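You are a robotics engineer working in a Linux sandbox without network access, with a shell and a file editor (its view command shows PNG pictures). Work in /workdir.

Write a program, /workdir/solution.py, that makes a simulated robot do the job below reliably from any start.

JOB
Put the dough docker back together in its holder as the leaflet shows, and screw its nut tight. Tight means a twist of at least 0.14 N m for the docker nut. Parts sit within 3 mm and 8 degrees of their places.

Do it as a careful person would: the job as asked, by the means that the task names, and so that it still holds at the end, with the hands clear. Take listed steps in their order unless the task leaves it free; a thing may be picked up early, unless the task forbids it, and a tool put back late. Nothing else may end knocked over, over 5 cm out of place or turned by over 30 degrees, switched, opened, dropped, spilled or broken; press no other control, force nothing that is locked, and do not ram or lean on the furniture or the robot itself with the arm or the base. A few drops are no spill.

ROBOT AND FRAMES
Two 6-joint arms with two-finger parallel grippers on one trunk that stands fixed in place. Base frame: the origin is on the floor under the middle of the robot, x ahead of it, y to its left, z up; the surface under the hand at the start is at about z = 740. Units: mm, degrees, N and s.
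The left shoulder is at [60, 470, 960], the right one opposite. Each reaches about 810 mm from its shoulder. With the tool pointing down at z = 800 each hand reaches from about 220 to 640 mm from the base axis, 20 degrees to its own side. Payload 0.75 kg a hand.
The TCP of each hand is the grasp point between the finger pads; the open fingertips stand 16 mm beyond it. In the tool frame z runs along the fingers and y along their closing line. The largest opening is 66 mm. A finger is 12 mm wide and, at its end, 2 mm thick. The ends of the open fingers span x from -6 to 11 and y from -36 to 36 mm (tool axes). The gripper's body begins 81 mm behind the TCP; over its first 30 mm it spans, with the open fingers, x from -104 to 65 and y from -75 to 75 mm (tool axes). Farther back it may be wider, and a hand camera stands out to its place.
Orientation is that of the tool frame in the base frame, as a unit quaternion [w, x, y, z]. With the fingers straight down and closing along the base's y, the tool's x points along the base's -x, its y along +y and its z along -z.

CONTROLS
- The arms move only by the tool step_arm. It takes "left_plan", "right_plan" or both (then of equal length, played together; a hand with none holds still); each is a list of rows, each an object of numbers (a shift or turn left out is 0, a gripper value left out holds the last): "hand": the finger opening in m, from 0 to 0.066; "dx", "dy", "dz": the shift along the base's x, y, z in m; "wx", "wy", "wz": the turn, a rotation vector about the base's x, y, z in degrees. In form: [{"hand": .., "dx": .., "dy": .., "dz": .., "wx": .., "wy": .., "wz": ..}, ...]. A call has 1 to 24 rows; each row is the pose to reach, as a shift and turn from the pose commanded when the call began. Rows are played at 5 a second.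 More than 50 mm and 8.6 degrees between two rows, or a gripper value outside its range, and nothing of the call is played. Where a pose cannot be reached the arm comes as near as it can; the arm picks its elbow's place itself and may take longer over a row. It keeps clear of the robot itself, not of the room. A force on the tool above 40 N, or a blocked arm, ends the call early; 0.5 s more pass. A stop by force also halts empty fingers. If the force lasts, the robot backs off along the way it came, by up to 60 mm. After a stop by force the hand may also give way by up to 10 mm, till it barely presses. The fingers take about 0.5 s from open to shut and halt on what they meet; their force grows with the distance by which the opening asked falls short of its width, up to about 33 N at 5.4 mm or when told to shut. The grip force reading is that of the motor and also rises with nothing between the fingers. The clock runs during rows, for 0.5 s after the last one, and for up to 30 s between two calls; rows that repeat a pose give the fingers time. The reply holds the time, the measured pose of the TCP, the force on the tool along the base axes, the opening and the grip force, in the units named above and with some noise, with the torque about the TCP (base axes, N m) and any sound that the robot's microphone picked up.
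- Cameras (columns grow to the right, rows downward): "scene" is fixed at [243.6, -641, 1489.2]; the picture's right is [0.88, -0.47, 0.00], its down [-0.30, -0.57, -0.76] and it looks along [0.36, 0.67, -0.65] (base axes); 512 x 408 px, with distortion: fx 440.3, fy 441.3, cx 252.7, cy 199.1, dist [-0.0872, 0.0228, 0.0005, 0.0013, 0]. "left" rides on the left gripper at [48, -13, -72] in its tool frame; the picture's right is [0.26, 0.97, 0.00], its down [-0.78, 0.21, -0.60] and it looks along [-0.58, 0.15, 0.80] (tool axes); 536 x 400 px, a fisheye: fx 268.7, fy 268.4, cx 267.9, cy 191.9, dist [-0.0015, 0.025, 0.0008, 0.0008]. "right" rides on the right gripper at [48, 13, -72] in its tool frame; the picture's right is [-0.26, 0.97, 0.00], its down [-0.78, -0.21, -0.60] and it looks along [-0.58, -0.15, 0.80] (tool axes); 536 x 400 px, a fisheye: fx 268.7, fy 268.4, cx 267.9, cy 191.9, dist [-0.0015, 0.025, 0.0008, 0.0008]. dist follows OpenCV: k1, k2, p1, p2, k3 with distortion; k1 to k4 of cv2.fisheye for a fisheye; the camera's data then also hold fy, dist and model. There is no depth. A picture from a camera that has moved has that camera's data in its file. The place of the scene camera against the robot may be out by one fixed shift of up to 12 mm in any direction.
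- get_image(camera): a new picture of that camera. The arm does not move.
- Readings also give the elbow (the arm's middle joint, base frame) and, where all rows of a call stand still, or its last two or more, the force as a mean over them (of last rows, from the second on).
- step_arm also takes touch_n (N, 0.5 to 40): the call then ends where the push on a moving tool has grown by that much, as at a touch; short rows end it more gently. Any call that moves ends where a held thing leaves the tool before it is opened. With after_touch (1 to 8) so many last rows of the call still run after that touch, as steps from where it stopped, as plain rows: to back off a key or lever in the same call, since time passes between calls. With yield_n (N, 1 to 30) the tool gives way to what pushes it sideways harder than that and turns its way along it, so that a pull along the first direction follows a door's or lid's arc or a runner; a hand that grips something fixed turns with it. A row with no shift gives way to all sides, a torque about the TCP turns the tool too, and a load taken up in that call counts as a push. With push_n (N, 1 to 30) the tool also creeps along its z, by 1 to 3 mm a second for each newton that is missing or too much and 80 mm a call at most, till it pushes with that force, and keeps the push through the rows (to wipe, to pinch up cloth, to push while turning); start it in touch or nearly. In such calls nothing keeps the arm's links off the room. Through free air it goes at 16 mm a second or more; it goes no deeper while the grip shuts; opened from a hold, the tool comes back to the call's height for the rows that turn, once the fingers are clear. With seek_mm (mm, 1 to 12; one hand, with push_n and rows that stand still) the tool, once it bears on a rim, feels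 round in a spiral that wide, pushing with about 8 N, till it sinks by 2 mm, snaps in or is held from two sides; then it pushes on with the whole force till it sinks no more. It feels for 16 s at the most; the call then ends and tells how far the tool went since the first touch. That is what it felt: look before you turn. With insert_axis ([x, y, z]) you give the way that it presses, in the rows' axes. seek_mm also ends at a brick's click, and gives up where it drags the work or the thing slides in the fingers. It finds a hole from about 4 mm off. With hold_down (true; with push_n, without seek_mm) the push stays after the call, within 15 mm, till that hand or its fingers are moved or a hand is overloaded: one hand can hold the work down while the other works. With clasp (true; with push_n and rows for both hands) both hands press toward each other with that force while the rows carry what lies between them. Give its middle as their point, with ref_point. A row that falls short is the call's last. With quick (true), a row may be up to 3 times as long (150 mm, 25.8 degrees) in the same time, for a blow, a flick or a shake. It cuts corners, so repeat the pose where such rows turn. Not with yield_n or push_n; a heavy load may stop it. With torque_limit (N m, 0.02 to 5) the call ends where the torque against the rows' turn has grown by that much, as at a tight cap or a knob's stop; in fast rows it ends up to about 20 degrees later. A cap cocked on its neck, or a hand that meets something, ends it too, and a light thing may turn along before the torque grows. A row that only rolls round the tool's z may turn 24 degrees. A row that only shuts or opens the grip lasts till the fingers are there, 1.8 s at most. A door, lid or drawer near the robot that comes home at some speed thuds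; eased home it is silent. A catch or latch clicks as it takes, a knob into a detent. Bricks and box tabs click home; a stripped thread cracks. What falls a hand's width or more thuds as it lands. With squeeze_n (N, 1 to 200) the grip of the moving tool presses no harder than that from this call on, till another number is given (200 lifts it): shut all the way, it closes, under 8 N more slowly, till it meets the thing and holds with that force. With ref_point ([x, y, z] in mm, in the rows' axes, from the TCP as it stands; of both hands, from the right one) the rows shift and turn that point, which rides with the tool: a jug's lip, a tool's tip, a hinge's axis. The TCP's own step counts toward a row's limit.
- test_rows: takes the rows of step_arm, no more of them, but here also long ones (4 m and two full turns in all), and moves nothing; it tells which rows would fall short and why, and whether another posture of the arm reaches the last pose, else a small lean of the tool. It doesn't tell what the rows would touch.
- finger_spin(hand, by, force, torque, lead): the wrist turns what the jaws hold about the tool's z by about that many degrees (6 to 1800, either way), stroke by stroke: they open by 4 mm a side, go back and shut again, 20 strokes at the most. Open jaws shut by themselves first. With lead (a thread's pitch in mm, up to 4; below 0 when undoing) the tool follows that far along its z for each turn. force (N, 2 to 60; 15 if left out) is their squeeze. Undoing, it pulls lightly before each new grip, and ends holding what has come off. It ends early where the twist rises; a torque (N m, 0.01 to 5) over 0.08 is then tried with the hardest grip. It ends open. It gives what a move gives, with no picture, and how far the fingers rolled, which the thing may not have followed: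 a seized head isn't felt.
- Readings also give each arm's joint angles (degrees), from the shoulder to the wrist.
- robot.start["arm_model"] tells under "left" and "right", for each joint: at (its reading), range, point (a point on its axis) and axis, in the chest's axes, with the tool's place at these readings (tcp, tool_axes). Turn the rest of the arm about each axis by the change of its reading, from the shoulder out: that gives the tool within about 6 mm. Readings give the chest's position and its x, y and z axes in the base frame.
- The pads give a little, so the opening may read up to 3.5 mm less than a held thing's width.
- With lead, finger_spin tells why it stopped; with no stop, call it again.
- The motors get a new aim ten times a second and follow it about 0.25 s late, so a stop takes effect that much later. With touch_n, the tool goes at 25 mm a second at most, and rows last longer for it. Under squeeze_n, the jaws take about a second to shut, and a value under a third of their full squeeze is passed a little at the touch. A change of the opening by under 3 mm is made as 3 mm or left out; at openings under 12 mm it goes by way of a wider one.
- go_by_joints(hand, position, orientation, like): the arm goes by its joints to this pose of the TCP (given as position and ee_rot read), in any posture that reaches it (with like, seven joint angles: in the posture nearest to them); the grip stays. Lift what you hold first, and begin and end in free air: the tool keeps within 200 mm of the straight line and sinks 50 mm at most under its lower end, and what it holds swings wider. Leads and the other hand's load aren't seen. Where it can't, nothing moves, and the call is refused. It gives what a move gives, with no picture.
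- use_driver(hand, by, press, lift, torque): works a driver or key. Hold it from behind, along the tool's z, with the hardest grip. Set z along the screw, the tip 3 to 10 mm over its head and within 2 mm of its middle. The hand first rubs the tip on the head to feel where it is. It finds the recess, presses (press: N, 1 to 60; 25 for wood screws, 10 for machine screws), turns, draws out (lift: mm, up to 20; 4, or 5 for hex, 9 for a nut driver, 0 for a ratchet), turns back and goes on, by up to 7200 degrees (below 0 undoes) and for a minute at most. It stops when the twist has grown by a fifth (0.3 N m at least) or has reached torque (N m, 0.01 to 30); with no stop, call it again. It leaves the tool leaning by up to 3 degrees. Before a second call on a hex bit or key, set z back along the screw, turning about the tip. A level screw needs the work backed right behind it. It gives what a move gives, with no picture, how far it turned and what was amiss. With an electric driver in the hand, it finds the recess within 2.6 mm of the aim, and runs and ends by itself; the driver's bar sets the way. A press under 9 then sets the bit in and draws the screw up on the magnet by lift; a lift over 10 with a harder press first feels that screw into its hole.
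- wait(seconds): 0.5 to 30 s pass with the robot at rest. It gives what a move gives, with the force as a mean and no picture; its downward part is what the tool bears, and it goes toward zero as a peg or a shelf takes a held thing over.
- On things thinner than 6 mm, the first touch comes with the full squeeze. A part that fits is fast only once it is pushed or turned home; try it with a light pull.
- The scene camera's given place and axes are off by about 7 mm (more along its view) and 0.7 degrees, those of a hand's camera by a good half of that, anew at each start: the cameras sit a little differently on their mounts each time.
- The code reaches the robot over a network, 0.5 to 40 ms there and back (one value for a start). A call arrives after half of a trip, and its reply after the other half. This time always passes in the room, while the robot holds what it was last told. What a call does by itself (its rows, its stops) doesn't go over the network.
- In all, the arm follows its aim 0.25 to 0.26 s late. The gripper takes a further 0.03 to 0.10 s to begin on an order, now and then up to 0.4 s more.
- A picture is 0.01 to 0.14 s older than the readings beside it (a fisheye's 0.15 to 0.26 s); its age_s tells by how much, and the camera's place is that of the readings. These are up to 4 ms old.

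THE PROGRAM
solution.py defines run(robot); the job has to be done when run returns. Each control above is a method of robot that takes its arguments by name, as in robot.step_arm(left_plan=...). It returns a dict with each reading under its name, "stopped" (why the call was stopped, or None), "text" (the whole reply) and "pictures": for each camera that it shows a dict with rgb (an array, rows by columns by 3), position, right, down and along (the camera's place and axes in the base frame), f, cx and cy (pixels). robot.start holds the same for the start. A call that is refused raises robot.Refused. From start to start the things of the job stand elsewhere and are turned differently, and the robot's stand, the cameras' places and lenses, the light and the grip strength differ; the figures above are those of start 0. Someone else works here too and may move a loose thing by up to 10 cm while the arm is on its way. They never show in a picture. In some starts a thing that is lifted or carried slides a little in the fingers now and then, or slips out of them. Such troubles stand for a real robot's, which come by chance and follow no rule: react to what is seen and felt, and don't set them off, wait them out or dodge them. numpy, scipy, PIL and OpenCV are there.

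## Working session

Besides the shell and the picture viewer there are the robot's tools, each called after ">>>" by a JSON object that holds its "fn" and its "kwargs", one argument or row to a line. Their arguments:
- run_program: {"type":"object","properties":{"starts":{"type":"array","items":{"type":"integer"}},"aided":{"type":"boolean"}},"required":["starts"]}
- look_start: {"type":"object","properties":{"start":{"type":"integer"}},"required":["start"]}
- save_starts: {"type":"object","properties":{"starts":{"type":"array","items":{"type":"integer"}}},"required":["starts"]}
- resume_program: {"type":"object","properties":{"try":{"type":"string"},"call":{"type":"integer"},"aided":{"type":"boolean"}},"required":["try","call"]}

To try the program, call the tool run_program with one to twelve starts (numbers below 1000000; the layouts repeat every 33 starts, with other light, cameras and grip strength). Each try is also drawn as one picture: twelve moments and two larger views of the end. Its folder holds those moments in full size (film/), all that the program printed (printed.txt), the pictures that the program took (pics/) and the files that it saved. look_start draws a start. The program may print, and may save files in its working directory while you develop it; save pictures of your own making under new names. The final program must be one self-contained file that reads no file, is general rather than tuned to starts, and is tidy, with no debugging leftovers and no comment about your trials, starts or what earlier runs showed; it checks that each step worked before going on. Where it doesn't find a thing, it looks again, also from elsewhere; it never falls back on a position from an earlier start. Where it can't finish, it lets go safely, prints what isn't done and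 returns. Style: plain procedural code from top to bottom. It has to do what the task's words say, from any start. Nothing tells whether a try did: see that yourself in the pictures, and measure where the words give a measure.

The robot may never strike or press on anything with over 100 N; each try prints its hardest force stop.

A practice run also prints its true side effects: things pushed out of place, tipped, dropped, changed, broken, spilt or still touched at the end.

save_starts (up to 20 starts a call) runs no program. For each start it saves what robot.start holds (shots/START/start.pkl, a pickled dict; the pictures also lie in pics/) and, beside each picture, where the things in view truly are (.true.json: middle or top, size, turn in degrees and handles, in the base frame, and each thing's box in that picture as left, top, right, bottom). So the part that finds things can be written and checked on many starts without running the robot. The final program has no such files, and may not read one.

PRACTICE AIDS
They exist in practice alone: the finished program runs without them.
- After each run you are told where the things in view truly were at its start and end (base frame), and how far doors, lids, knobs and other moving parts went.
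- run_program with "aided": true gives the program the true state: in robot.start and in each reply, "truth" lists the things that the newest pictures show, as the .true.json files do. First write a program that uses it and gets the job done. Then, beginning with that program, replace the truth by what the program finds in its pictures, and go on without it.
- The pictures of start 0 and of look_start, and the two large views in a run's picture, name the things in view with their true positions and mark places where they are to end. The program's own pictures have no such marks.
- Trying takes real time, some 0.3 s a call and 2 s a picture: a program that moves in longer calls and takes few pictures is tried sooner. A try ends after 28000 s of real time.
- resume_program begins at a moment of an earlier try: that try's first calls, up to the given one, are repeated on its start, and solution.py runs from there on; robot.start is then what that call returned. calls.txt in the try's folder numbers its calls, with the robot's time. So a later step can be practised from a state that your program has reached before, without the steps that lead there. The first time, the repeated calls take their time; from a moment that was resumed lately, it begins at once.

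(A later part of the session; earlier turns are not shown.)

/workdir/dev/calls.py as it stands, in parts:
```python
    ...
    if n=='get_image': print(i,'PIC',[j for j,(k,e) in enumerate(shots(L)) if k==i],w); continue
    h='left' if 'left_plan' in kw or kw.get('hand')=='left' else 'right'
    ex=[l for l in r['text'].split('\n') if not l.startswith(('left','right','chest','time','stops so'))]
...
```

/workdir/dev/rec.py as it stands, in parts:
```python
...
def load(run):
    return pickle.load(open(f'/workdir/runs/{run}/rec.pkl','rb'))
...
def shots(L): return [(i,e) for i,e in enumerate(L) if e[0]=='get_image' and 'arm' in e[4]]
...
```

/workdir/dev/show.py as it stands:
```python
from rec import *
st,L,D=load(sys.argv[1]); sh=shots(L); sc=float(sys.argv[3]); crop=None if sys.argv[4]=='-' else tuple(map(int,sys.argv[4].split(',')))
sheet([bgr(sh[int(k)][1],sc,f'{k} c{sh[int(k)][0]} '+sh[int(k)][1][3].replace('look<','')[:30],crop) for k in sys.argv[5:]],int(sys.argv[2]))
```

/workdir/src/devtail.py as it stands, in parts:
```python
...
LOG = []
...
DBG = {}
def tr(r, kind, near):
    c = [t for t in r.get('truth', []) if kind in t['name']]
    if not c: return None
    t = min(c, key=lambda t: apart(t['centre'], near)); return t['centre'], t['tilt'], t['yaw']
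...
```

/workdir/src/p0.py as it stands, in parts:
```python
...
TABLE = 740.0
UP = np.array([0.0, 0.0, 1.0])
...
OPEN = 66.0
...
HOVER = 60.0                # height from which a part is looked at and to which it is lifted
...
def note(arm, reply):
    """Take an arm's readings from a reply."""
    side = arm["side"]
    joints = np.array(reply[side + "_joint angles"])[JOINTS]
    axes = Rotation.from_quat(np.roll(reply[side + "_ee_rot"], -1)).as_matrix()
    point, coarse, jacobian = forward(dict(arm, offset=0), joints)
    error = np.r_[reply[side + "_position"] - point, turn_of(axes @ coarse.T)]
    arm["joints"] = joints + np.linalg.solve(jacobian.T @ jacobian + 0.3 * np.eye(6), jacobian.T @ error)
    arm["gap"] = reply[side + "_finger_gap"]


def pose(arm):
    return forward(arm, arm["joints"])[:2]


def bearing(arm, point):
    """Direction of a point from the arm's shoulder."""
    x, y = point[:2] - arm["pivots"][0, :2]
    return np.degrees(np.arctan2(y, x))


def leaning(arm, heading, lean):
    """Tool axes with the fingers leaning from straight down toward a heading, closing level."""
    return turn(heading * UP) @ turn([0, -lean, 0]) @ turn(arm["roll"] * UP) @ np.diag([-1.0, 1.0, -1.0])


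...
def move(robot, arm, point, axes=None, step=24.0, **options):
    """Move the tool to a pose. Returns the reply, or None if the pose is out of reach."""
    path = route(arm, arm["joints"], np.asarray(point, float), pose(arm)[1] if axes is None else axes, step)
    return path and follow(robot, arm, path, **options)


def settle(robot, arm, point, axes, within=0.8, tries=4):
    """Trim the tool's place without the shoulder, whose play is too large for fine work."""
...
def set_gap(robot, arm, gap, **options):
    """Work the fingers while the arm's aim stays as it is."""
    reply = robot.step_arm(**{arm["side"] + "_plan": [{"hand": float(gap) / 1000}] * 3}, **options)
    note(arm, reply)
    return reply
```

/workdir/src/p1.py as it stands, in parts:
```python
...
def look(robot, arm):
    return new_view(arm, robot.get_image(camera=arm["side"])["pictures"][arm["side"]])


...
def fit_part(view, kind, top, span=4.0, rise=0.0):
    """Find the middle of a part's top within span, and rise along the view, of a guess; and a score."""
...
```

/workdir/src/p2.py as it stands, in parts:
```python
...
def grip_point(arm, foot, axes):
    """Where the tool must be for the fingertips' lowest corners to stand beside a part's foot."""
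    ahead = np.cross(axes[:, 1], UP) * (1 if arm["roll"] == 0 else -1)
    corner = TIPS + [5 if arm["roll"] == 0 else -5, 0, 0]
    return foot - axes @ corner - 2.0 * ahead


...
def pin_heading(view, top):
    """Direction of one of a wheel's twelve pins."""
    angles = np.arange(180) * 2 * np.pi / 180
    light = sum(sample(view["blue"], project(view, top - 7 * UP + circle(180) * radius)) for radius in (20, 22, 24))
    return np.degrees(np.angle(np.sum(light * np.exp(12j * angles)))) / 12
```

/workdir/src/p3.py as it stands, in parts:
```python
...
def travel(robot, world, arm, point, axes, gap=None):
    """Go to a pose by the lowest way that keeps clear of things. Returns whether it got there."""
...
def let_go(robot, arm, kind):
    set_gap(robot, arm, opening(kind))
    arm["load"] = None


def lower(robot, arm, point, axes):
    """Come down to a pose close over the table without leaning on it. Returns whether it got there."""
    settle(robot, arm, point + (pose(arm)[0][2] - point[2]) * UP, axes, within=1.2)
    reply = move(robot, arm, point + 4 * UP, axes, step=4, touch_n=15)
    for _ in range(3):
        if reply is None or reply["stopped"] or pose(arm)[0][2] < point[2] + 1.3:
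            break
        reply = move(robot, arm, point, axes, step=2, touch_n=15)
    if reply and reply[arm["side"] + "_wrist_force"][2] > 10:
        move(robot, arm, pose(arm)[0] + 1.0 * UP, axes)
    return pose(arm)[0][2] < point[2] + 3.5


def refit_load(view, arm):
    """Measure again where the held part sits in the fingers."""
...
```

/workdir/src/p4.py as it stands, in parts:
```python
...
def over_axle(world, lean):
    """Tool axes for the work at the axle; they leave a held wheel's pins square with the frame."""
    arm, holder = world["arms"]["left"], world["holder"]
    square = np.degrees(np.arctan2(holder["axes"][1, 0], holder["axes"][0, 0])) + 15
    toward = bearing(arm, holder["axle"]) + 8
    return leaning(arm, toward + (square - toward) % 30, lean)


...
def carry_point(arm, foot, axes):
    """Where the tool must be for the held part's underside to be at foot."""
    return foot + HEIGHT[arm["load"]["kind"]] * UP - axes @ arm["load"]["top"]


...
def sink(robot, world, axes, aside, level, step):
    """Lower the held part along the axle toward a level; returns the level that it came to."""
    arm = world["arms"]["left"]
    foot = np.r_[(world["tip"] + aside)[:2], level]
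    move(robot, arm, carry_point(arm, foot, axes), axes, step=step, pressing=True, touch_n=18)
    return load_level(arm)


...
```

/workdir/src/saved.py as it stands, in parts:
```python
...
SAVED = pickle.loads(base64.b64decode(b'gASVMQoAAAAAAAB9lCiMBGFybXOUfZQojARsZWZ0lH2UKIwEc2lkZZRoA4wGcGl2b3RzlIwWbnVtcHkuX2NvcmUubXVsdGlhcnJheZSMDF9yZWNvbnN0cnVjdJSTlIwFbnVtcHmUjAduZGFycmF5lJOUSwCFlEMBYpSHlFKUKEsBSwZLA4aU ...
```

View /workdir/runs/014_start2/film.png

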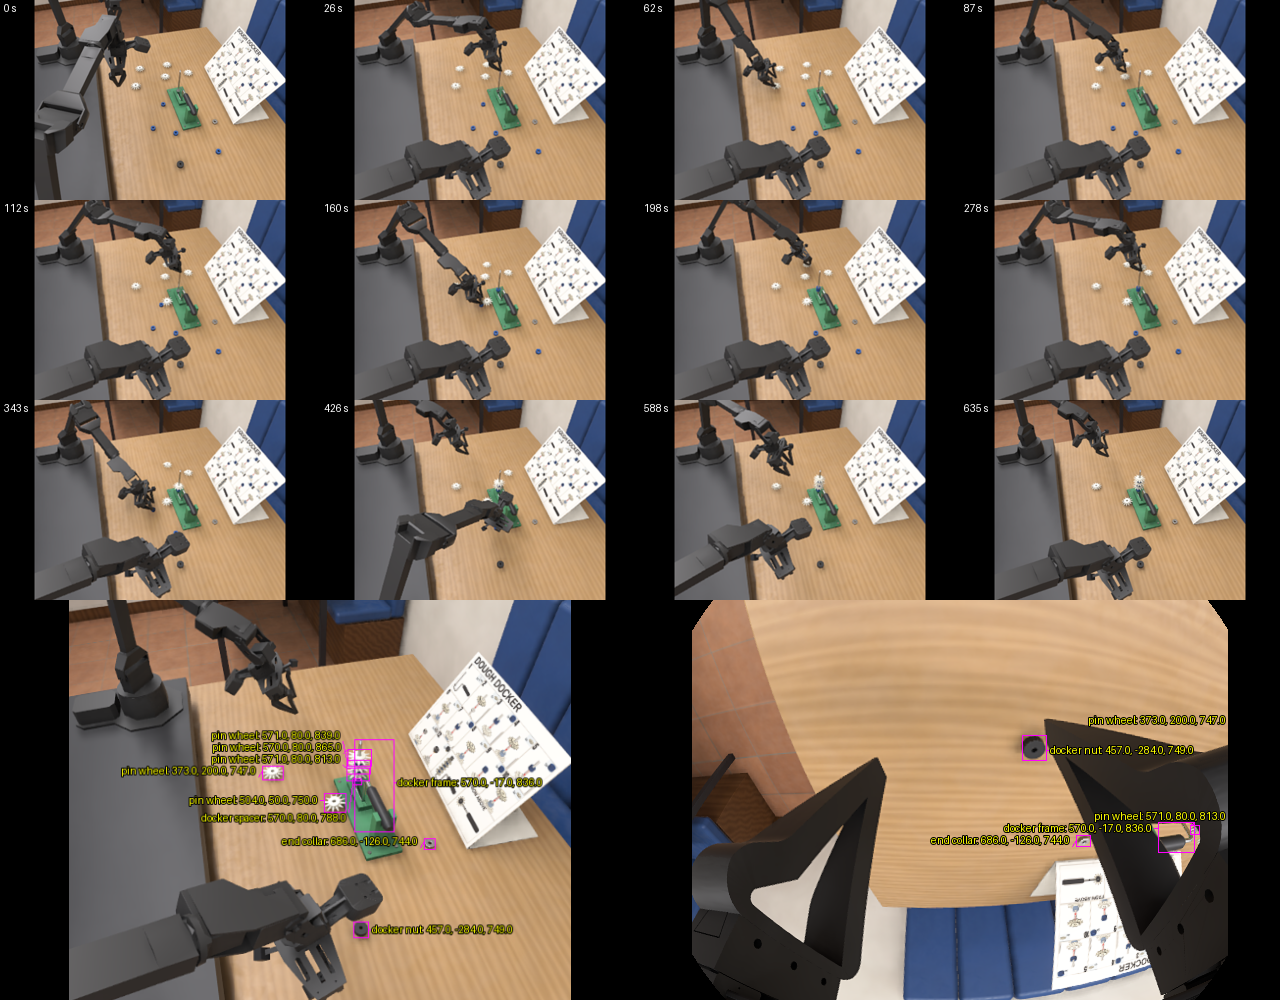

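```bash
cd /workdir/dev; python3 show.py 014_start2 4 1.5 120,40,420,280 14 15 16 17 18 19 21 22 23 24 25 26; cat > tru.py <<'E'
from rec import *
st,L,D=load(sys.argv[1])
for i in range(int(sys.argv[2]),int(sys.argv[3])):
    r=L[i][2]; h=sys.argv[5] if len(sys.argv)>5 else 'left'
    p=np.array(r[h+'_position']); print(i,L[i][3].replace('follow<','').replace('look<look<','PIC ')[:24],p,r[h+'_finger_gap'],S.tr(r,sys.argv[4],p))
E
python3 tru.py 014_start2 40 76 wheel
```

```text
40 move<lower<pick<fetch<as [355.2 195.2 763. ] 66.0 ([371.0, 203.0, 747.0], 0, -121.0)
41 move<lower<pick<fetch<as [354.  195.3 757.8] 66.0 ([371.0, 203.0, 747.0], 0, -121.0)
42 set_gap<pick<fetch<assem [357.2 192.3 763.3] 29.2 ([371.0, 201.0, 747.0], 1, -121.0)
43 set_gap<let_go<pick<fetc [357.  192.3 763.2] 66.0 ([372.0, 201.0, 747.0], 0, -121.0)
44 move<pick<fetch<assemble [358.9 195.1 804.5] 66.0 ([372.0, 201.0, 747.0], 0, -121.0)
45 move<fetch<assemble [357.9 196.6 821.4] 66.0 ([372.0, 201.0, 747.0], 0, -121.0)Traceback (most recent call last):
  File "/workdir/dev/tru.py", line 5, in <module>
    p=np.array(r[h+'_position']); print(i,L[i][3].replace('follow<','').replace('look<look<','PIC ')[:24],p,r[h+'_finger_gap'],S.tr(r,sys.argv[4],p))
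               ~^^^^^^^^^^^^^^^
KeyError: 'left_position'
```

View /workdir/pics/a.png

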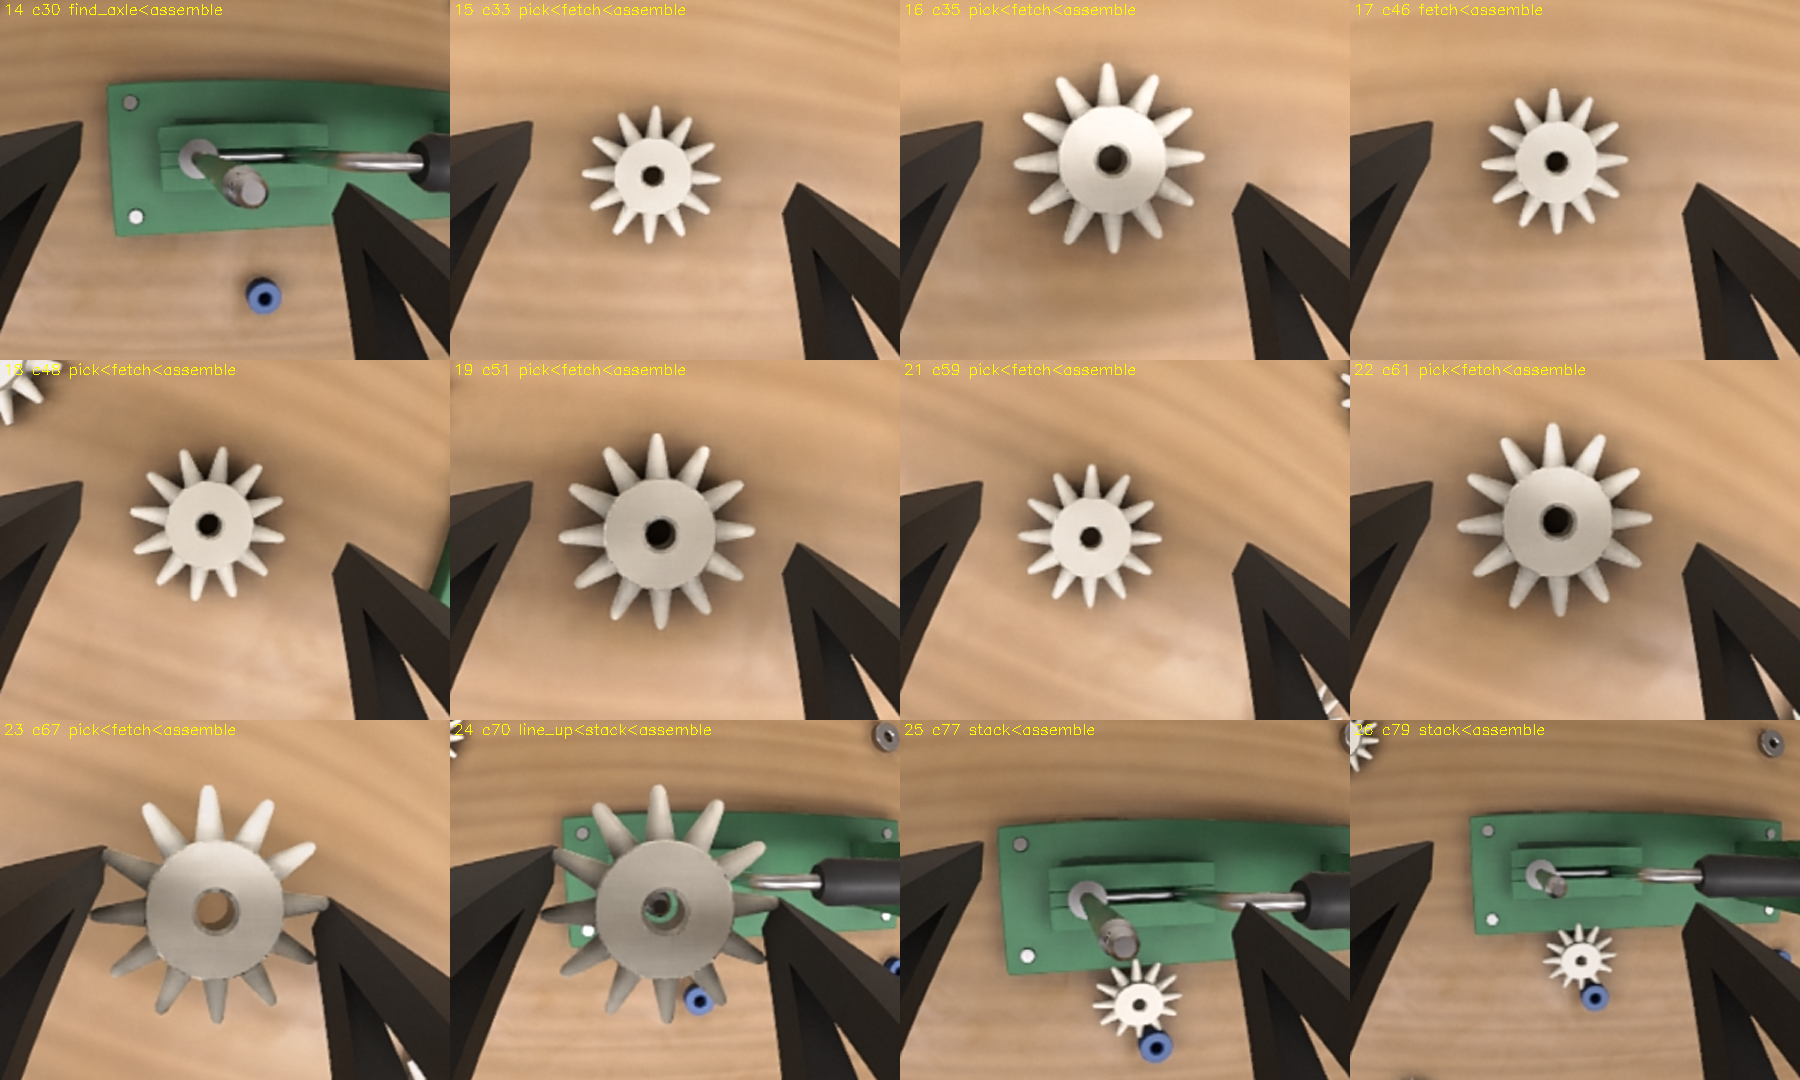

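```bash
cd /workdir/dev; cat > tru.py <<'E'
from rec import *
st,L,D=load(sys.argv[1])
for i in range(int(sys.argv[2]),int(sys.argv[3])):
    r=L[i][2]; h=sys.argv[5] if len(sys.argv)>5 else 'left'
    if h+'_position' not in r: continue
    p=np.array(r[h+'_position']); print(i,L[i][3].replace('follow<','')[:20],p,r[h+'_finger_gap'],r[h+'_wrist_force'],S.tr(r,sys.argv[4],p),(r['stopped'] or '')[:70])
E
python3 tru.py 014_start2 52 80 wheel; python3 - <<'E'
from rec import *
st,L,D=load('014_start2')
for i,e in enumerate(L):
    if e[3].startswith('set_gap<pick') or 'sink' in e[3] or (e[2].get('stopped')) or 'heard' in e[2]['text']:
        h='left' if 'left_plan' in e[1] else 'right'; r=e[2]
        print(i,e[3].replace('follow<','')[:20],h[0],r[h+'_position'],r[h+'_finger_gap'],r[h+'_wrist_force'],(r['stopped'] or '')[:70],'HEARD' if 'heard' in r['text'] else '')
E
```

```text
52 move<lower<pick<fetc [536.  227.9 760.2] 66.0 [0.1, 0.4, -1.9] ([548.0, 234.0, 747.0], 0, -84.0) 
53 set_gap<pick<fetch<a [537.5 226.8 763.4] 37.4 [-0.8, 0.7, 0.2] ([546.0, 232.0, 754.0], 27, -80.0) 
54 set_gap<let_go<pick< [538.8 227.8 763.9] 66.0 [0.6, -0.2, -0.2] ([547.0, 233.0, 747.0], 0, -84.0) 
55 move<pick<fetch<asse [536.3 227.8 801.8] 66.0 [0.9, 0.1, -1.2] ([547.0, 233.0, 747.0], 0, -84.0) 
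56 move<fetch<assemble [535.  228.4 821.3] 66.0 [-1.0, 0.1, -1.1] ([547.0, 233.0, 747.0], 0, -84.0) 
58 travel<pick<fetch<as [415.2 327.8 824.8] 66.0 [0.7, -0.4, -0.6] ([422.0, 340.0, 747.0], 0, -98.0) 
60 move<pick<fetch<asse [407.3 326.6 781.9] 66.0 [1.0, 0.1, -0.5] ([422.0, 340.0, 747.0], 0, -98.0) 
62 settle<lower<pick<fe [410.6 327.  782.9] 66.0 [0.5, -1.3, -0.9] ([422.0, 340.0, 747.0], 0, -98.0) 
63 move<lower<pick<fetc [407.3 327.7 760.5] 66.0 [-0.7, -0.7, -0.8] ([422.0, 340.0, 747.0], 0, -98.0) 
64 move<lower<pick<fetc [408.  328.7 755.7] 66.0 [-0.2, -0.7, -1.4] ([422.0, 340.0, 747.0], 0, -98.0) 
65 set_gap<pick<fetch<a [409.6 328.3 756.7] 54.1 [-0.3, -0.4, -0.7] ([422.0, 340.0, 747.0], 0, -98.0) 
66 move<pick<fetch<asse [415.9 327.3 804.2] 54.1 [-0.6, -0.1, -1.5] ([425.0, 339.0, 793.0], 0, -98.0) 
68 travel<stack<assembl [563.6  75.3 955.9] 54.1 [-2.7, 3.5, -2.4] ([571.0, 80.0, 944.0], 1, -120.0) 
69 move<line_up<stack<a [564.   75.4 944.6] 54.1 [1.0, 0.3, -0.8] ([571.0, 80.0, 932.0], 0, -120.0) 
71 settle<line_up<stack [564.2  76.2 950.3] 54.1 [-0.4, 1.1, 1.1] ([571.0, 81.0, 938.0], 0, -120.0) 
72 settle<line_up<stack [563.2  75.6 950. ] 54.1 [-2.7, 2.2, -0.7] ([570.0, 81.0, 938.0], 0, -120.0) 
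73 settle<line_up<stack [562.1  75.  947. ] 54.1 [-1.4, 2.1, 0.1] ([569.0, 80.0, 935.0], 0, -119.0) 
74 move<sink<stack<asse [561.7  74.7 925.7] 13.3 [-2.3, 3.0, -0.7] ([503.0, 50.0, 750.0], 12, -147.0) stopped in row 5 (left hand): the held thing left the tool; the comman
75 move<sink<stack<asse [567.1  73.4 908.5] 7.5 [3.3, -2.0, 10.0] ([503.0, 50.0, 750.0], 12, -147.0) 
76 set_gap<let_go<stack [567.1  73.5 908.7] 65.6 [0.7, 1.0, -0.3] ([503.0, 50.0, 750.0], 12, -147.0) 
78 move<stack<assemble [562.6  75.9 970.8] 65.6 [4.4, -4.8, 2.1] ([503.0, 50.0, 750.0], 12, -147.0) 
42 set_gap<pick<fetch<a l [357.2, 192.3, 763.3] 29.2 [-1.5, 1.6, 2.2]  
53 set_gap<pick<fetch<a l [537.5, 226.8, 763.4] 37.4 [-0.8, 0.7, 0.2]  
65 set_gap<pick<fetch<a l [409.6, 328.3, 756.7] 54.1 [-0.3, -0.4, -0.7]  
74 move<sink<stack<asse l [561.7, 74.7, 925.7] 13.3 [-2.3, 3.0, -0.7] stopped in row 5 (left hand): the held thing left the tool; the comman HEARD
75 move<sink<stack<asse l [567.1, 73.4, 908.5] 7.5 [3.3, -2.0, 10.0]  
87 set_gap<pick<fetch<a l [384.7, -87.3, 762.7] 21.1 [-1.7, 4.0, 0.2]  
95 move<sink<stack<asse l [559.7, 75.0, 914.1] 21.1 [0.0, 1.0, -2.1]  
96 move<sink<stack<asse l [560.3, 74.2, 897.3] 21.1 [-2.3, 2.4, -0.6]  
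109 set_gap<pick<fetch<a l [459.9, 31.0, 761.7] 20.7 [0.4, -0.8, 0.4]  
120 move<sink<stack<asse l [563.2, 74.4, 916.6] 20.7 [-2.7, 1.3, -1.3]  
121 move<sink<stack<asse l [561.1, 73.7, 890.9] 20.7 [4.1, -3.7, -0.6]  
136 set_gap<pick<fetch<a l [581.5, 321.2, 763.8] 38.4 [-1.5, 0.9, 1.0]  
149 set_gap<pick<fetch<a l [679.5, 221.9, 767.1] 29.2 [0.3, -0.2, 3.1]  
165 set_gap<pick<fetch<a l [358.5, 191.7, 763.2] 29.2 [0.0, 0.4, 1.7]  
178 set_gap<pick<fetch<a l [536.8, 226.7, 760.0] 54.1 [1.5, -1.2, 0.5]  
189 move<sink<stack<asse l [557.7, 74.3, 914.1] 54.1 [3.6, -2.7, -0.5]  
190 move<sink<stack<asse l [557.3, 74.9, 893.5] 54.1 [4.3, -3.3, -0.4]  
204 set_gap<pick<fetch<a r [634.3, -268.9, 760.2] 21.1 [0.1, -0.4, 0.0]  
226 set_gap<pick<fetch<a l [410.8, 15.7, 761.3] 20.7 [-0.9, 1.7, -0.2]  
234 move<sink<stack<asse l [562.2, 74.7, 915.0] 20.7 [4.5, -3.4, 1.1]  
235 move<sink<stack<asse l [560.9, 74.9, 897.0] 20.7 [-1.8, 1.1, -0.2]  
248 set_gap<pick<fetch<a l [583.8, 318.9, 760.4] 54.1 [1.2, -0.8, -0.3]  
259 move<sink<stack<asse l [560.0, 75.3, 919.4] 54.1 [0.3, -1.3, -0.3]  
260 move<sink<stack<asse l [558.9, 74.7, 894.2] 54.1 [-1.5, 1.4, -0.7]  
273 set_gap<pick<fetch<a r [485.7, -133.5, 760.7] 20.7 [2.3, 1.8, -0.7]  
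292 set_gap<pick<fetch<a l [411.4, 15.2, 759.1] 20.7 [0.4, -0.5, -0.4]  
303 move<sink<stack<asse l [560.4, 74.9, 907.0] 20.7 [4.3, -3.6, -0.5]  
304 move<sink<stack<asse l [559.7, 74.7, 890.0] 20.7 [0.5, 0.1, -1.1]  
316 set_gap<pick<fetch<a l [677.7, 221.4, 759.8] 54.1 [0.3, -0.6, 0.4]  
324 move<sink<stack<asse l [557.0, 74.8, 915.5] 54.1 [3.5, -4.1, 0.4]  
325 move<sink<stack<asse l [556.4, 74.8, 894.5] 54.1 [-2.3, 2.7, -1.4]  
```

```bash
cd /workdir; sed -n 70,80p runs/014_start2/calls.txt | cut -c1-200; cat src/xs.py; python3 - <<'E'
import sys; sys.path.insert(0,'dev')
from rec import *
st,L,D=load('014_start2')
print(L[74][1]); print(L[74][2]['text']); print(L[73][2]['truth'][:3])
E
```

```text
70 105.9 s step_arm
71 105.9 s get_image
72 107.3 s step_arm
73 108.6 s step_arm
74 109.9 s step_arm
75 112.0 s step_arm
76 115.0 s step_arm
77 117.3 s step_arm
78 117.4 s get_image
79 119.7 s step_arm
80 119.8 s get_image
SURVEY = {"right": [((380, -230, 1000), 30, 0), ((500, -270, 940), 15, 0), ((400, -160, 900), 65, 10), ((380, -330, 880), 20, 20), ((330, -380, 960), 15, 10)],
          "left": [((400, 170, 1020), 80, 0), ((440, -10, 990), -25, 28), ((540, 60, 980), -20, 28), ((590, 260, 930), 0, 28), ((420, 230, 880), -5, 28), ((450, 200, 960), -10, 28)]}
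def survey(robot, arms):
    views = []
    for side, stations in SURVEY.items():
        arm = arms[side]
        for point, heading, lean in stations:
            r = move(robot, arm, point, leaning(arm, heading, lean), gap=OPEN)
            if r is None: print('no route', side, point); continue
            views.append(look(robot, arm))
    return views
{'left_plan': [{'dx': -0.0003315022433916965, 'dy': 0.00028261272697369577, 'dz': -6.034412831400005e-05, 'wx': -0.22763183948535903, 'wy': -0.2745102546413759, 'wz': 0.0568990252981398}, {'dx': -0.0003360437029243712, 'dy': 0.00027761856264454823, 'dz': -0.004472919128770399, 'wx': -0.20325281748216661, 'wy': -0.2465475857627151, 'wz': -0.010362566895462482}, {'dx': -0.00034954005629379023, 'dy': 0.00028021467172432323, 'dz': -0.008822302788934734, 'wx': -0.18298954546445428, 'wy': -0.2225013716142065, 'wz': -0.0772308201819491}, {'dx': -0.0003712757761526291, 'dy': 0.00028974439443223333, 'dz': -0.013115861199219125, 'wx': -0.16637919634402443, 'wy': -0.20189447162393945, 'wz': -0.14372718744737936}, {'dx': -0.00040063348191040406, 'dy': 0.0003056464488000472, 'dz': -0.017359363122197807, 'wx': -0.15305709921238753, 'wy': -0.1843552111955157, 'wz': -0.20987077696656936}, {'dx': -0.00043708483412126497, 'dy': 0.00032744147271785096, 'dz': -0.02155776734277151, 'wx': -0.14270942454327257, 'wy': -0.16956460425244727, 'wz': -0.27567873086522265}, {'dx': -0.0004801743270721772, 'dy': 0.0003547171240120264, 'dz': -0.025715363038626607, 'wx': -0.1350643836512984, 'wy': -0.1572471837294348, 'wz': -0.3411664891570359}, {'dx': -0.000529506539481872, 'dy': 0.0003871163572051586, 'dz': -0.029835881504715077, 'wx': -0.1298852232727637, 'wy': -0.14716370898783118, 'wz': -0.4063480102701217}, {'dx': -0.0005847360047999927, 'dy': 0.0004243281073796652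, 'dz': -0.03392258589118717, 'wx': -0.12696459792792053, 'wy': -0.13910531280413183, 'wz': -0.4712359564902016}, {'dx': -0.0005847360047999927, 'dy': 0.0004243281073796652, 'dz': -0.03392258589118717, 'wx': -0.12696459792792053, 'wy': -0.13910531280413183, 'wz': -0.4712359564902016}, {'dx': -0.00010756008221289904, 'dy': -0.00031353977948010936, 'dz': -0.029113833494641538, 'wx': -0.43798158118572905, 'wy': -0.4223082411750037, 'wz': -0.48475167097519817}], 'touch_n': 18}
time: 112.0
left_position: [561.7, 74.7, 925.7]
left_ee_rot: [0.025, 0.962, -0.128, 0.239]
left_wrist_force: [-2.3, 3.0, -0.7]
left_wrist_torque: [-0.1, -0.02, -0.01]
left_finger_gap: 13.3
left_gripper_force: 0.0
left_joint angles: [42.3, 45.7, 0.0, 49.1, -14.8, 61.2, -148.5]
left_elbow: [249.9, 298.2, 1127.0]
right_position: [327.7, -379.5, 953.6]
right_ee_rot: [0.09, -0.13, 0.987, 0.014]
right_wrist_force: [-1.3, -0.4, -0.3]
right_wrist_torque: [0.0, 0.0, -0.01]
right_finger_gap: 66.0
right_gripper_force: 0.0
right_joint angles: [19.0, -17.0, 0.0, 129.3, -0.6, 57.3, 4.2]
right_elbow: [30.8, -479.9, 1263.8]
left joints allow a turn about the tool's z of: [20.0, -320.0]
chest position: [0.1, -0.1, 960.1]
chest axes: [[1.0, 0.0, 0.0], [0.0, 1.0, 0.0], [0.0, 0.0, 1.0]]
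heard: thud
stopped in row 5 (left hand): the held thing left the tool; the commanded pose is now the measured one
[{'name': 'pin wheel', 'centre': [372.0, 201.0, 747.0], 'size': [57.0, 57.0, 14.0], 'yaw': -121.0, 'tilt': 0, 'foot_top_z': [740.0, 754.0]}, {'name': 'docker spacer', 'centre': [479.0, 40.0, 746.0], 'size': [22.0, 22.0, 12.0], 'yaw': -90.0, 'tilt': 0, 'foot_top_z': [740.0, 752.0]}, {'name': 'pin wheel', 'centre': [569.0, 80.0, 935.0], 'size': [57.0, 57.0, 14.0], 'yaw': -119.0, 'tilt': 0, 'foot_top_z': [927.0, 942.0]}]
```

```bash
cd /workdir; cat > dev/embed.py <<'E'
from rec import *
import base64
st,L,D=load(sys.argv[1])
print('import pickle, base64\nSAVED = pickle.loads(base64.b64decode(%r))\n'%base64.b64encode(pickle.dumps(D['world'])))
E
(cd dev; python3 embed.py 014_start2 > ../src/saved.py)
cat > src/bx.sh <<'E'
cd /workdir/src; cat p0.py p1.py p2.py p3.py p4.py saved.py $1 devtail.py > ../solution.py; python3 -c "import ast;ast.parse(open('../solution.py').read())"
E
cat > src/x6.py <<'E'
def run(robot):
    world = SAVED; arm = world['arms']['left']; note(arm, robot.start); DBG.update(world=world, arms=world['arms'])
    for k in range(16):
        r = robot.step_arm(left_plan=[{'dz': -0.001}, {'dz': -0.002}]); note(arm, r)
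        print(k, r['left_position'], r['left_finger_gap'], r['left_wrist_force'], tr(r, 'wheel', r['left_position']), r['stopped'])
        look(robot, arm)
        if r['stopped']: break
E
sh src/bx.sh x6.py
```

```text
(no output)
```

>>> {"fn": "resume_program", "kwargs": {
  "try": "runs/014_start2",
  "call": 74,
  "aided": true
}}

```text
start 2: the program ran to its end; ended at 119 s after 16 calls; force stops 0; side effects: docker frame is still touched; picture: runs/015_start2/film.png
truly, at the start (base frame, mm): pin wheel middle [371.0, 203.0, 747.0], turned -121.0 degrees; docker spacer middle [479.0, 40.0, 746.0], turned -90.0 degrees; pin wheel middle [422.0, 340.0, 747.0], turned -98.0 degrees; docker spacer middle [395.0, -85.0, 746.0], turned -115.0 degrees; pin wheel middle [548.0, 234.0, 747.0], turned -84.0 degrees; docker spacer middle [487.0, -137.0, 746.0], turned -104.0 degrees; pin wheel middle [687.0, 231.0, 747.0], turned -67.0 degrees; docker spacer middle [633.0, -271.0, 746.0], turned -75.0 degrees; pin wheel middle [589.0, 332.0, 747.0], turned 3.0 degrees; end collar middle [686.0, -126.0, 744.0], turned -125.0 degrees; docker nut middle [457.0, -284.0, 749.0], turned -77.0 degrees; docker frame middle [570.0, -18.0, 836.0], turned -90.0 degrees
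truly, at the end (base frame, mm): pin wheel middle [372.0, 201.0, 747.0], turned -121.0 degrees; docker spacer middle [479.0, 40.0, 746.0], turned -90.0 degrees; pin wheel middle [440.0, 10.0, 747.0], turned -51.0 degrees; docker spacer middle [395.0, -85.0, 746.0], turned -115.0 degrees; pin wheel middle [547.0, 233.0, 747.0], turned -84.0 degrees; docker spacer middle [487.0, -137.0, 746.0], turned -104.0 degrees; pin wheel middle [687.0, 231.0, 747.0], turned -67.0 degrees; docker spacer middle [633.0, -271.0, 746.0], turned -75.0 degrees; pin wheel middle [589.0, 332.0, 747.0], turned 3.0 degrees; end collar middle [686.0, -126.0, 744.0], turned -125.0 degrees; docker nut middle [457.0, -284.0, 749.0], turned -77.0 degrees; docker frame middle [570.0, -17.0, 836.0], turned -90.0 degrees; leaflet middle [878.0, 39.0, 873.0], turned -95.0 degrees
0 [562.3, 74.9, 946.9] 54.1 [2.5, -1.9, 0.1] ([569.0, 80.0, 935.0], 0, -119.0) None
1 [562.6, 74.8, 945.4] 54.1 [2.8, -0.6, 1.5] ([570.0, 80.0, 933.0], 0, -119.0) None
2 [562.8, 74.7, 945.0] 54.1 [2.0, -2.1, 1.9] ([570.0, 80.0, 933.0], 0, -119.0) None
3 [563.0, 74.1, 941.9] 54.1 [2.2, -2.2, 1.1] ([570.0, 79.0, 930.0], 0, -120.0) None
4 [562.0, 75.0, 936.7] 54.1 [3.2, -2.2, 1.0] ([569.0, 80.0, 924.0], 1, -119.0) None
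5 [562.0, 75.3, 935.5] 54.1 [2.8, -2.8, 1.4] ([569.0, 80.0, 923.0], 1, -119.0) None
6 [561.8, 75.0, 933.2] 54.1 [3.2, -2.0, 0.4] ([569.0, 80.0, 921.0], 0, -119.0) None
7 [560.5, 75.7, 925.8] 7.1 [-2.2, 0.9, -0.3] ([440.0, 10.0, 747.0], 0, -51.0) stopped in row 2 (left hand): the held thing left the tool; the commanded pose is now the measured one
```

```bash
cd /workdir/dev; python3 show.py 015_start2 3 2 120,40,420,280 0 3 4 5 6 7
```

```text
(no output)
```

View /workdir/pics/a.png

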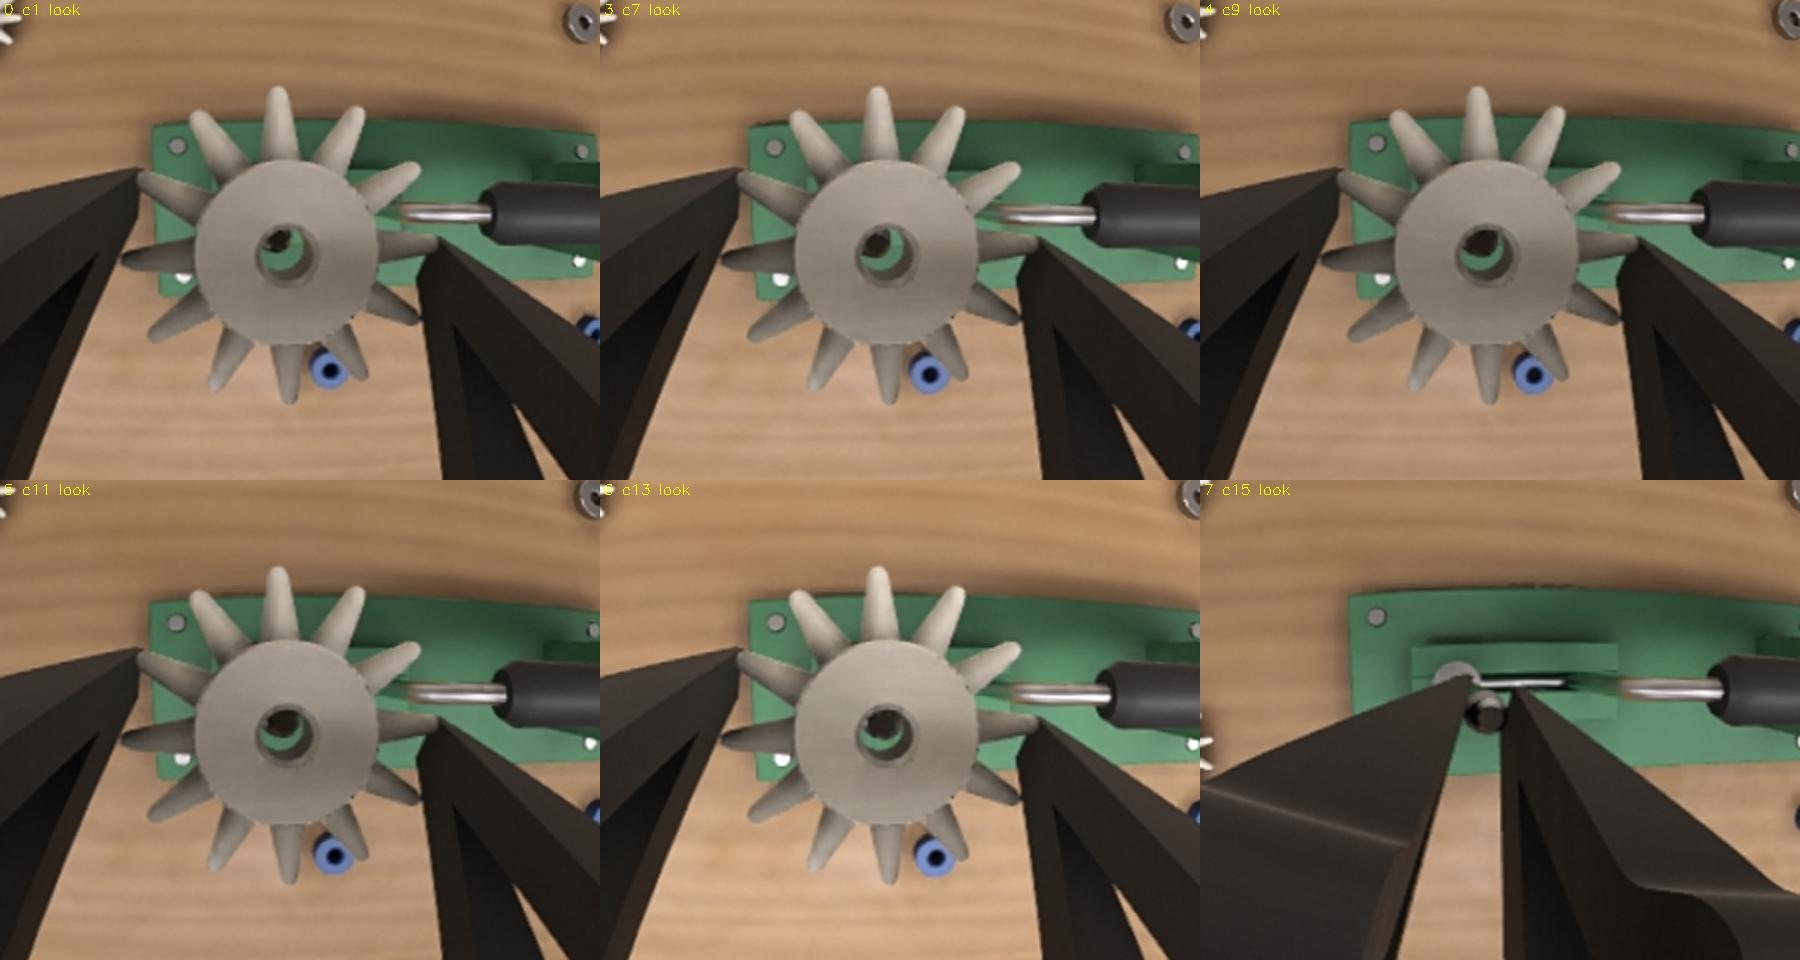

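```bash
cd /workdir; cat > src/x7.py <<'E'
def grab(robot, world, arm, part, phase, ahead, height, squeeze, lean=26):
    foot = np.r_[part['top'][:2], TABLE]; toward = bearing(arm, foot)
    axes = leaning(arm, toward + 25, lean)
    travel(robot, world, arm, grip_point(arm, foot, axes) + HOVER * UP, axes, gap=OPEN)
    v = look(robot, arm); part['top'], q = fit_part(v, 'wheel', part['top'], span=8)
    pins = pin_heading(v, part['top'])
    axes = leaning(arm, toward + 10 + (pins + phase - toward - 10) % 30, lean)
    fwd = np.cross(axes[:, 1], UP) * -1
    P = lambda: grip_point(arm, np.r_[part['top'][:2], TABLE], axes) + ahead * fwd
    move(robot, arm, P() + 50 * UP, axes); move(robot, arm, P() + (height + 22) * UP, axes, step=9)
    part['top'], q = fit_part(look(robot, arm), 'wheel', part['top'], span=6)
    lower(robot, arm, P() + height * UP, axes)
    e = pose(arm)[0] - P()
    r = set_gap(robot, arm, 0, squeeze_n=squeeze)
    arm["load"] = {"kind": 'wheel', "lean": lean, "top": (part["top"] - pose(arm)[0]) @ pose(arm)[1]}
    s = 'ph%d a%.0f h%.0f sq%d err f%.1f z%.1f rise %.1f gap %.1f' % (phase, ahead, height, squeeze, e @ fwd, e[2], (pose(arm)[0] - P())[2] - e[2], arm['gap'])
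    r = move(robot, arm, P() + 45 * UP, axes, step=12)
    return s + ' lift t%s' % (tr(r, 'wheel', r['left_position'])[1],)

def run(robot):
    world = SAVED; arm = world['arms']['left']; note(arm, robot.start); DBG.update(world=world, arms=world['arms'])
    note(world['arms']['right'], robot.start)
    world['parts'] = [{'kind': 'wheel', 'top': np.array([x - 3., y, 754]), 'range': 200} for x, y in ((371, 203), (422, 340), (548, 234), (589, 332))]
    k = 0
    for phase, ahead, height, squeeze, aside in TESTS:
        part = world['parts'][k]; home = part['top'].copy()
        s = grab(robot, world, arm, part, phase, ahead, height, squeeze)
        if arm['gap'] < 25: print(s, 'MISSED'); set_gap(robot, arm, OPEN); arm['load'] = None; k += 1; continue
        refit_load(look(robot, arm), arm)
        axes = over_axle(world, 26); keep = world['parts']; world['parts'] = []
        travel(robot, world, arm, carry_point(arm, world["tip"] + 28 * UP, axes), axes)
        s += ' carried t%s' % (tr(LOG[-1][2], 'wheel', pose(arm)[0])[1],)
        aside = np.array(aside + (0,))
        move(robot, arm, carry_point(arm, world["tip"] + aside + 11 * UP, axes), axes, step=5)
        refit_load(look(robot, arm), arm)
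        settle(robot, arm, carry_point(arm, world["tip"] + aside + 7 * UP, axes), axes, within=0.7, tries=5)
        s += ' at %s' % (tr(LOG[-1][2], 'wheel', pose(arm)[0])[0][:2],)
        lv = sink(robot, world, axes, aside, 890, 3.5); r = LOG[-1][2]
        look(robot, arm)
        s += ' sunk %.0f %s gap %.1f F%.0f %s' % (lv, tr(r, 'wheel', pose(arm)[0])[:2], arm['gap'], r['left_wrist_force'][2], (r['stopped'] or '')[28:60])
        move(robot, arm, carry_point(arm, world["tip"] + 30 * UP, axes), axes, step=6)
        s += ' up t%s gap %.1f' % (tr(LOG[-1][2], 'wheel', pose(arm)[0])[1], arm['gap'])
        print(s); world['parts'] = keep
        if arm['gap'] < 25:
            set_gap(robot, arm, OPEN); arm['load'] = None; k += 1
            if k == 4: break
            continue
        axes = leaning(arm, bearing(arm, home) + 25, 26); point = home - axes @ arm['load']['top']; world['parts'] = []
        travel(robot, world, arm, point + 40 * UP, axes); move(robot, arm, point + 20 * UP, axes, step=8); lower(robot, arm, point, axes)
        let_go(robot, arm, 'wheel'); move(robot, arm, pose(arm)[0] + HOVER * UP, step=12); world['parts'] = keep
        k = (k + 1) % 4 if False else k
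TESTS = [(0, 0, 1.5, 22, (0, 0)), (0, 0, 1.5, 22, (1.2, 0)), (0, 0, 1.5, 22, (0, 2.5)), (0, 0, 1.5, 22, (-4, 2)),
         (0, 2, 1.5, 10, (0, 0)), (0, -2, 1.5, 10, (1.2, 0)), (0, 0, 3, 10, (0, 2.5)), (0, 0, 1.5, 10, (-4, 2)),
         (15, 0, 10, 22, (0, 0)), (15, 0, 10, 22, (1.2, 0)), (0, 0, 10, 22, (0, 2.5)), (15, 0, 10, 22, (-4, 2))]
E
sh src/bx.sh x7.py
```

```text
(no output)
```

>>> {"fn": "resume_program", "kwargs": {
  "try": "runs/014_start2",
  "call": 32,
  "aided": true
}}

```text
start 2: the program ran to its end; ended at 599 s after 334 calls; force stops 0; side effects: none; picture: runs/016_start2/film.png
truly, at the start (base frame, mm): pin wheel middle [371.0, 203.0, 747.0], turned -121.0 degrees; docker spacer middle [479.0, 40.0, 746.0], turned -90.0 degrees; pin wheel middle [422.0, 340.0, 747.0], turned -98.0 degrees; docker spacer middle [395.0, -85.0, 746.0], turned -115.0 degrees; pin wheel middle [548.0, 234.0, 747.0], turned -84.0 degrees; docker spacer middle [487.0, -137.0, 746.0], turned -104.0 degrees; pin wheel middle [687.0, 231.0, 747.0], turned -67.0 degrees; docker spacer middle [633.0, -271.0, 746.0], turned -75.0 degrees; pin wheel middle [589.0, 332.0, 747.0], turned 3.0 degrees; end collar middle [686.0, -126.0, 744.0], turned -125.0 degrees; docker nut middle [457.0, -284.0, 749.0], turned -77.0 degrees; docker frame middle [570.0, -18.0, 836.0], turned -90.0 degrees
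truly, at the end (base frame, mm): pin wheel middle [569.0, 80.0, 789.0], turned -120.0 degrees; docker spacer middle [479.0, 40.0, 746.0], turned -90.0 degrees; pin wheel middle [765.0, 197.0, 747.0], turned -22.0 degrees; docker spacer middle [395.0, -85.0, 746.0], turned -115.0 degrees; pin wheel middle [552.0, 234.0, 747.0], turned -76.0 degrees; docker spacer middle [487.0, -137.0, 746.0], turned -104.0 degrees; pin wheel middle [687.0, 231.0, 747.0], turned -67.0 degrees; docker spacer middle [633.0, -271.0, 746.0], turned -75.0 degrees; pin wheel middle [589.0, 332.0, 747.0], turned 3.0 degrees; end collar middle [686.0, -126.0, 744.0], turned -125.0 degrees; docker nut middle [457.0, -284.0, 749.0], turned -77.0 degrees; docker frame middle [569.0, -17.0, 836.0], turned -90.0 degrees; leaflet middle [878.0, 39.0, 873.0], turned -95.0 degrees
ph0 a0 h2 sq22 err f0.7 z1.1 rise -0.2 gap 56.1 lift t1 carried t1 at [569.0, 81.0] sunk 880 ([568.0, 81.0, 888.0], 1) gap 56.1 F-3  up t1 gap 56.1
ph0 a0 h2 sq22 err f-1.2 z0.1 rise -0.0 gap 56.1 lift t1 carried t0 at [570.0, 81.0] sunk 889 ([572.0, 80.0, 897.0], 3) gap 56.1 F1  up t3 gap 56.1
ph0 a0 h2 sq22 err f-1.2 z1.2 rise -0.1 gap 56.1 lift t1 carried t1 at [569.0, 81.0] sunk 885 ([568.0, 81.0, 893.0], 0) gap 56.1 F-0  up t1 gap 56.1
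ph0 a0 h2 sq22 err f-0.2 z1.5 rise 0.1 gap 56.1 lift t1 carried t43 at [570.0, 80.0] sunk 893 ([570.0, 80.0, 789.0], 0) gap 0.7 F-1  up t0 gap 0.7
ph0 a2 h2 sq10 err f-0.1 z1.8 rise 0.6 gap 56.4 lift t0 carried t0 at [570.0, 80.0] sunk 915 ([570.0, 80.0, 789.0], 0) gap 0.0 F12  up t0 gap 0.0
ph0 a-2 h2 sq10 err f0.7 z1.9 rise 0.3 gap 56.4 lift t0 carried t0 at [569.0, 80.0] sunk 881 ([570.0, 81.0, 889.0], 1) gap 56.4 F-1  up t0 gap 56.4
ph0 a0 h3 sq10 err f-0.7 z3.0 rise 0.5 gap 56.4 lift t0 carried t0 at [570.0, 82.0] sunk 885 ([568.0, 81.0, 894.0], 1) gap 56.4 F-3  up t1 gap 56.4
ph0 a0 h2 sq10 err f-0.2 z2.0 rise 0.2 gap 56.4 lift t1 carried t1 at [565.0, 82.0] sunk 897 ([568.0, 80.0, 906.0], 5) gap 56.4 F-1  up t4 gap 56.4
ph15 a0 h10 sq22 err f-0.6 z10.8 rise 0.9 gap 28.9 lift t0 carried t0 at [568.0, 81.0] sunk 883 ([568.0, 80.0, 892.0], 1) gap 28.9 F-1  up t0 gap 28.9
ph15 a0 h10 sq22 err f-2.5 z7.0 rise 1.3 gap 29.2 lift t2 carried t1 at [569.0, 80.0] sunk 914 ([570.0, 80.0, 789.0], 0) gap 29.2 F12  up t0 gap 29.2
ph0 a0 h10 sq22 err f-1.0 z9.9 rise -0.2 gap 29.9 lift t1 carried t0 at [570.0, 83.0] sunk 886 ([569.0, 81.0, 893.0], 2) gap 28.9 F-1  up t0 gap 28.9
ph15 a0 h10 sq22 err f-1.1 z7.6 rise 0.6 gap 29.2 lift t1 carried t0 at [566.0, 82.0] sunk 901 ([567.0, 80.0, 906.0], 3) gap 29.2 F1  up t2 gap 29.2
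```

```bash
cd /workdir/dev; python3 - <<'E'
from rec import *
st,L,D=load('016_start2')
idx=[i for i,e in enumerate(L) if e[3].startswith('set_gap<grab')]
sh=[k for k,e in shots(L)]
def tr(r,p):
    c=[t for t in r.get('truth',[]) if 'wheel' in t['name']]
    t=min(c,key=lambda t:np.linalg.norm(np.array(t['centre'])-p)); return t['centre'],t['tilt'],t['yaw']
for n in(3,4,9):
    print('--',n+1)
    for i in range(idx[n],idx[n]+15):
        r=L[i][2]
        if 'left_position' not in r: print(i,'PIC',sh.index(i)); continue
        p=np.array(r['left_position']); print(i,L[i][3].replace('follow<','')[:12],p,r['left_finger_gap'],r['left_wrist_force'],tr(r,p),(r['stopped'] or '')[:60])
        if 'sink' in L[i][3]: break
E
```

```text
-- 4
102 set_gap<grab [358.3 195.5 757.7] 56.1 [-0.5, -0.8, 0.2] ([374.0, 204.0, 747.0], 1, -106.0) 
103 move<grab [363.7 196.4 805.1] 56.1 [0.4, 0.1, 0.2] ([377.0, 205.0, 793.0], 1, -105.0) 
104 PIC 17
105 travel [563.1  72.1 957.5] 15.0 [0.9, -0.5, -0.4] ([573.0, 77.0, 919.0], 43, -119.0) stopped in row 17 (left hand): the held thing left the tool;
106 move [557.7  77.9 946.7] 0.7 [4.8, -4.0, 0.8] ([570.0, 80.0, 789.0], 0, -120.0) 
107 PIC 18
108 move<settle [550.7  82.7 935.9] 0.7 [-0.3, -0.4, -1.7] ([570.0, 80.0, 789.0], 0, -120.0) 
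109 move<sink [550.3  83.8 905.3] 0.7 [-3.6, 3.6, -1.1] ([570.0, 80.0, 789.0], 0, -120.0) 
-- 5
122 set_gap<grab [408.5 329.6 757. ] 56.4 [0.5, -0.6, -0.4] ([422.0, 339.0, 747.0], 0, -98.0) 
123 move<grab [414.6 329.3 802. ] 56.4 [0.0, 0.8, -0.8] ([422.0, 339.0, 789.0], 0, -99.0) 
124 PIC 22
125 travel [568.   73.8 961.5] 37.1 [3.5, -3.7, 1.4] ([570.0, 80.0, 789.0], 0, -120.0) stopped in row 19 (left hand): the held thing left the tool;
126 move [564.   75.6 947.3] 9.9 [-1.5, 1.0, -2.0] ([570.0, 80.0, 789.0], 0, -120.0) 
127 PIC 23
128 settle [563.9  74.6 941.5] 0.0 [-2.1, 3.7, -1.0] ([570.0, 80.0, 789.0], 0, -120.0) 
129 settle [564.6  74.4 940.9] 0.0 [2.1, -1.9, 0.3] ([570.0, 80.0, 789.0], 0, -120.0) 
130 move<sink [571.1  73.5 930.3] 0.0 [1.0, 0.6, 11.8] ([570.0, 80.0, 789.0], 0, -120.0) 
-- 10
256 set_gap<grab [535.6 229.2 766.8] 29.2 [1.5, -1.6, 0.5] ([544.0, 239.0, 747.0], 2, -76.0) 
257 move<grab [535.3 230.8 801.4] 29.2 [0.6, 0.3, -0.1] ([543.0, 240.0, 782.0], 2, -76.0) 
258 PIC 47
259 travel [566.2  73.9 968.3] 29.2 [-3.2, 3.0, -1.4] ([573.0, 78.0, 948.0], 2, -91.0) 
260 move [565.7  73.9 954.2] 29.2 [-2.2, 0.7, -1.6] ([573.0, 79.0, 934.0], 2, -91.0) 
261 PIC 48
262 settle [565.2  74.7 954.7] 29.2 [2.5, -2.3, 1.6] ([572.0, 79.0, 935.0], 2, -91.0) 
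263 settle [564.7  75.2 954.9] 29.2 [-0.3, 0.0, -0.6] ([572.0, 80.0, 935.0], 2, -91.0) 
264 move<sink [570.9  73.4 942.2] 29.2 [0.4, -0.4, 12.2] ([577.0, 79.0, 924.0], 20, -91.0) 
```

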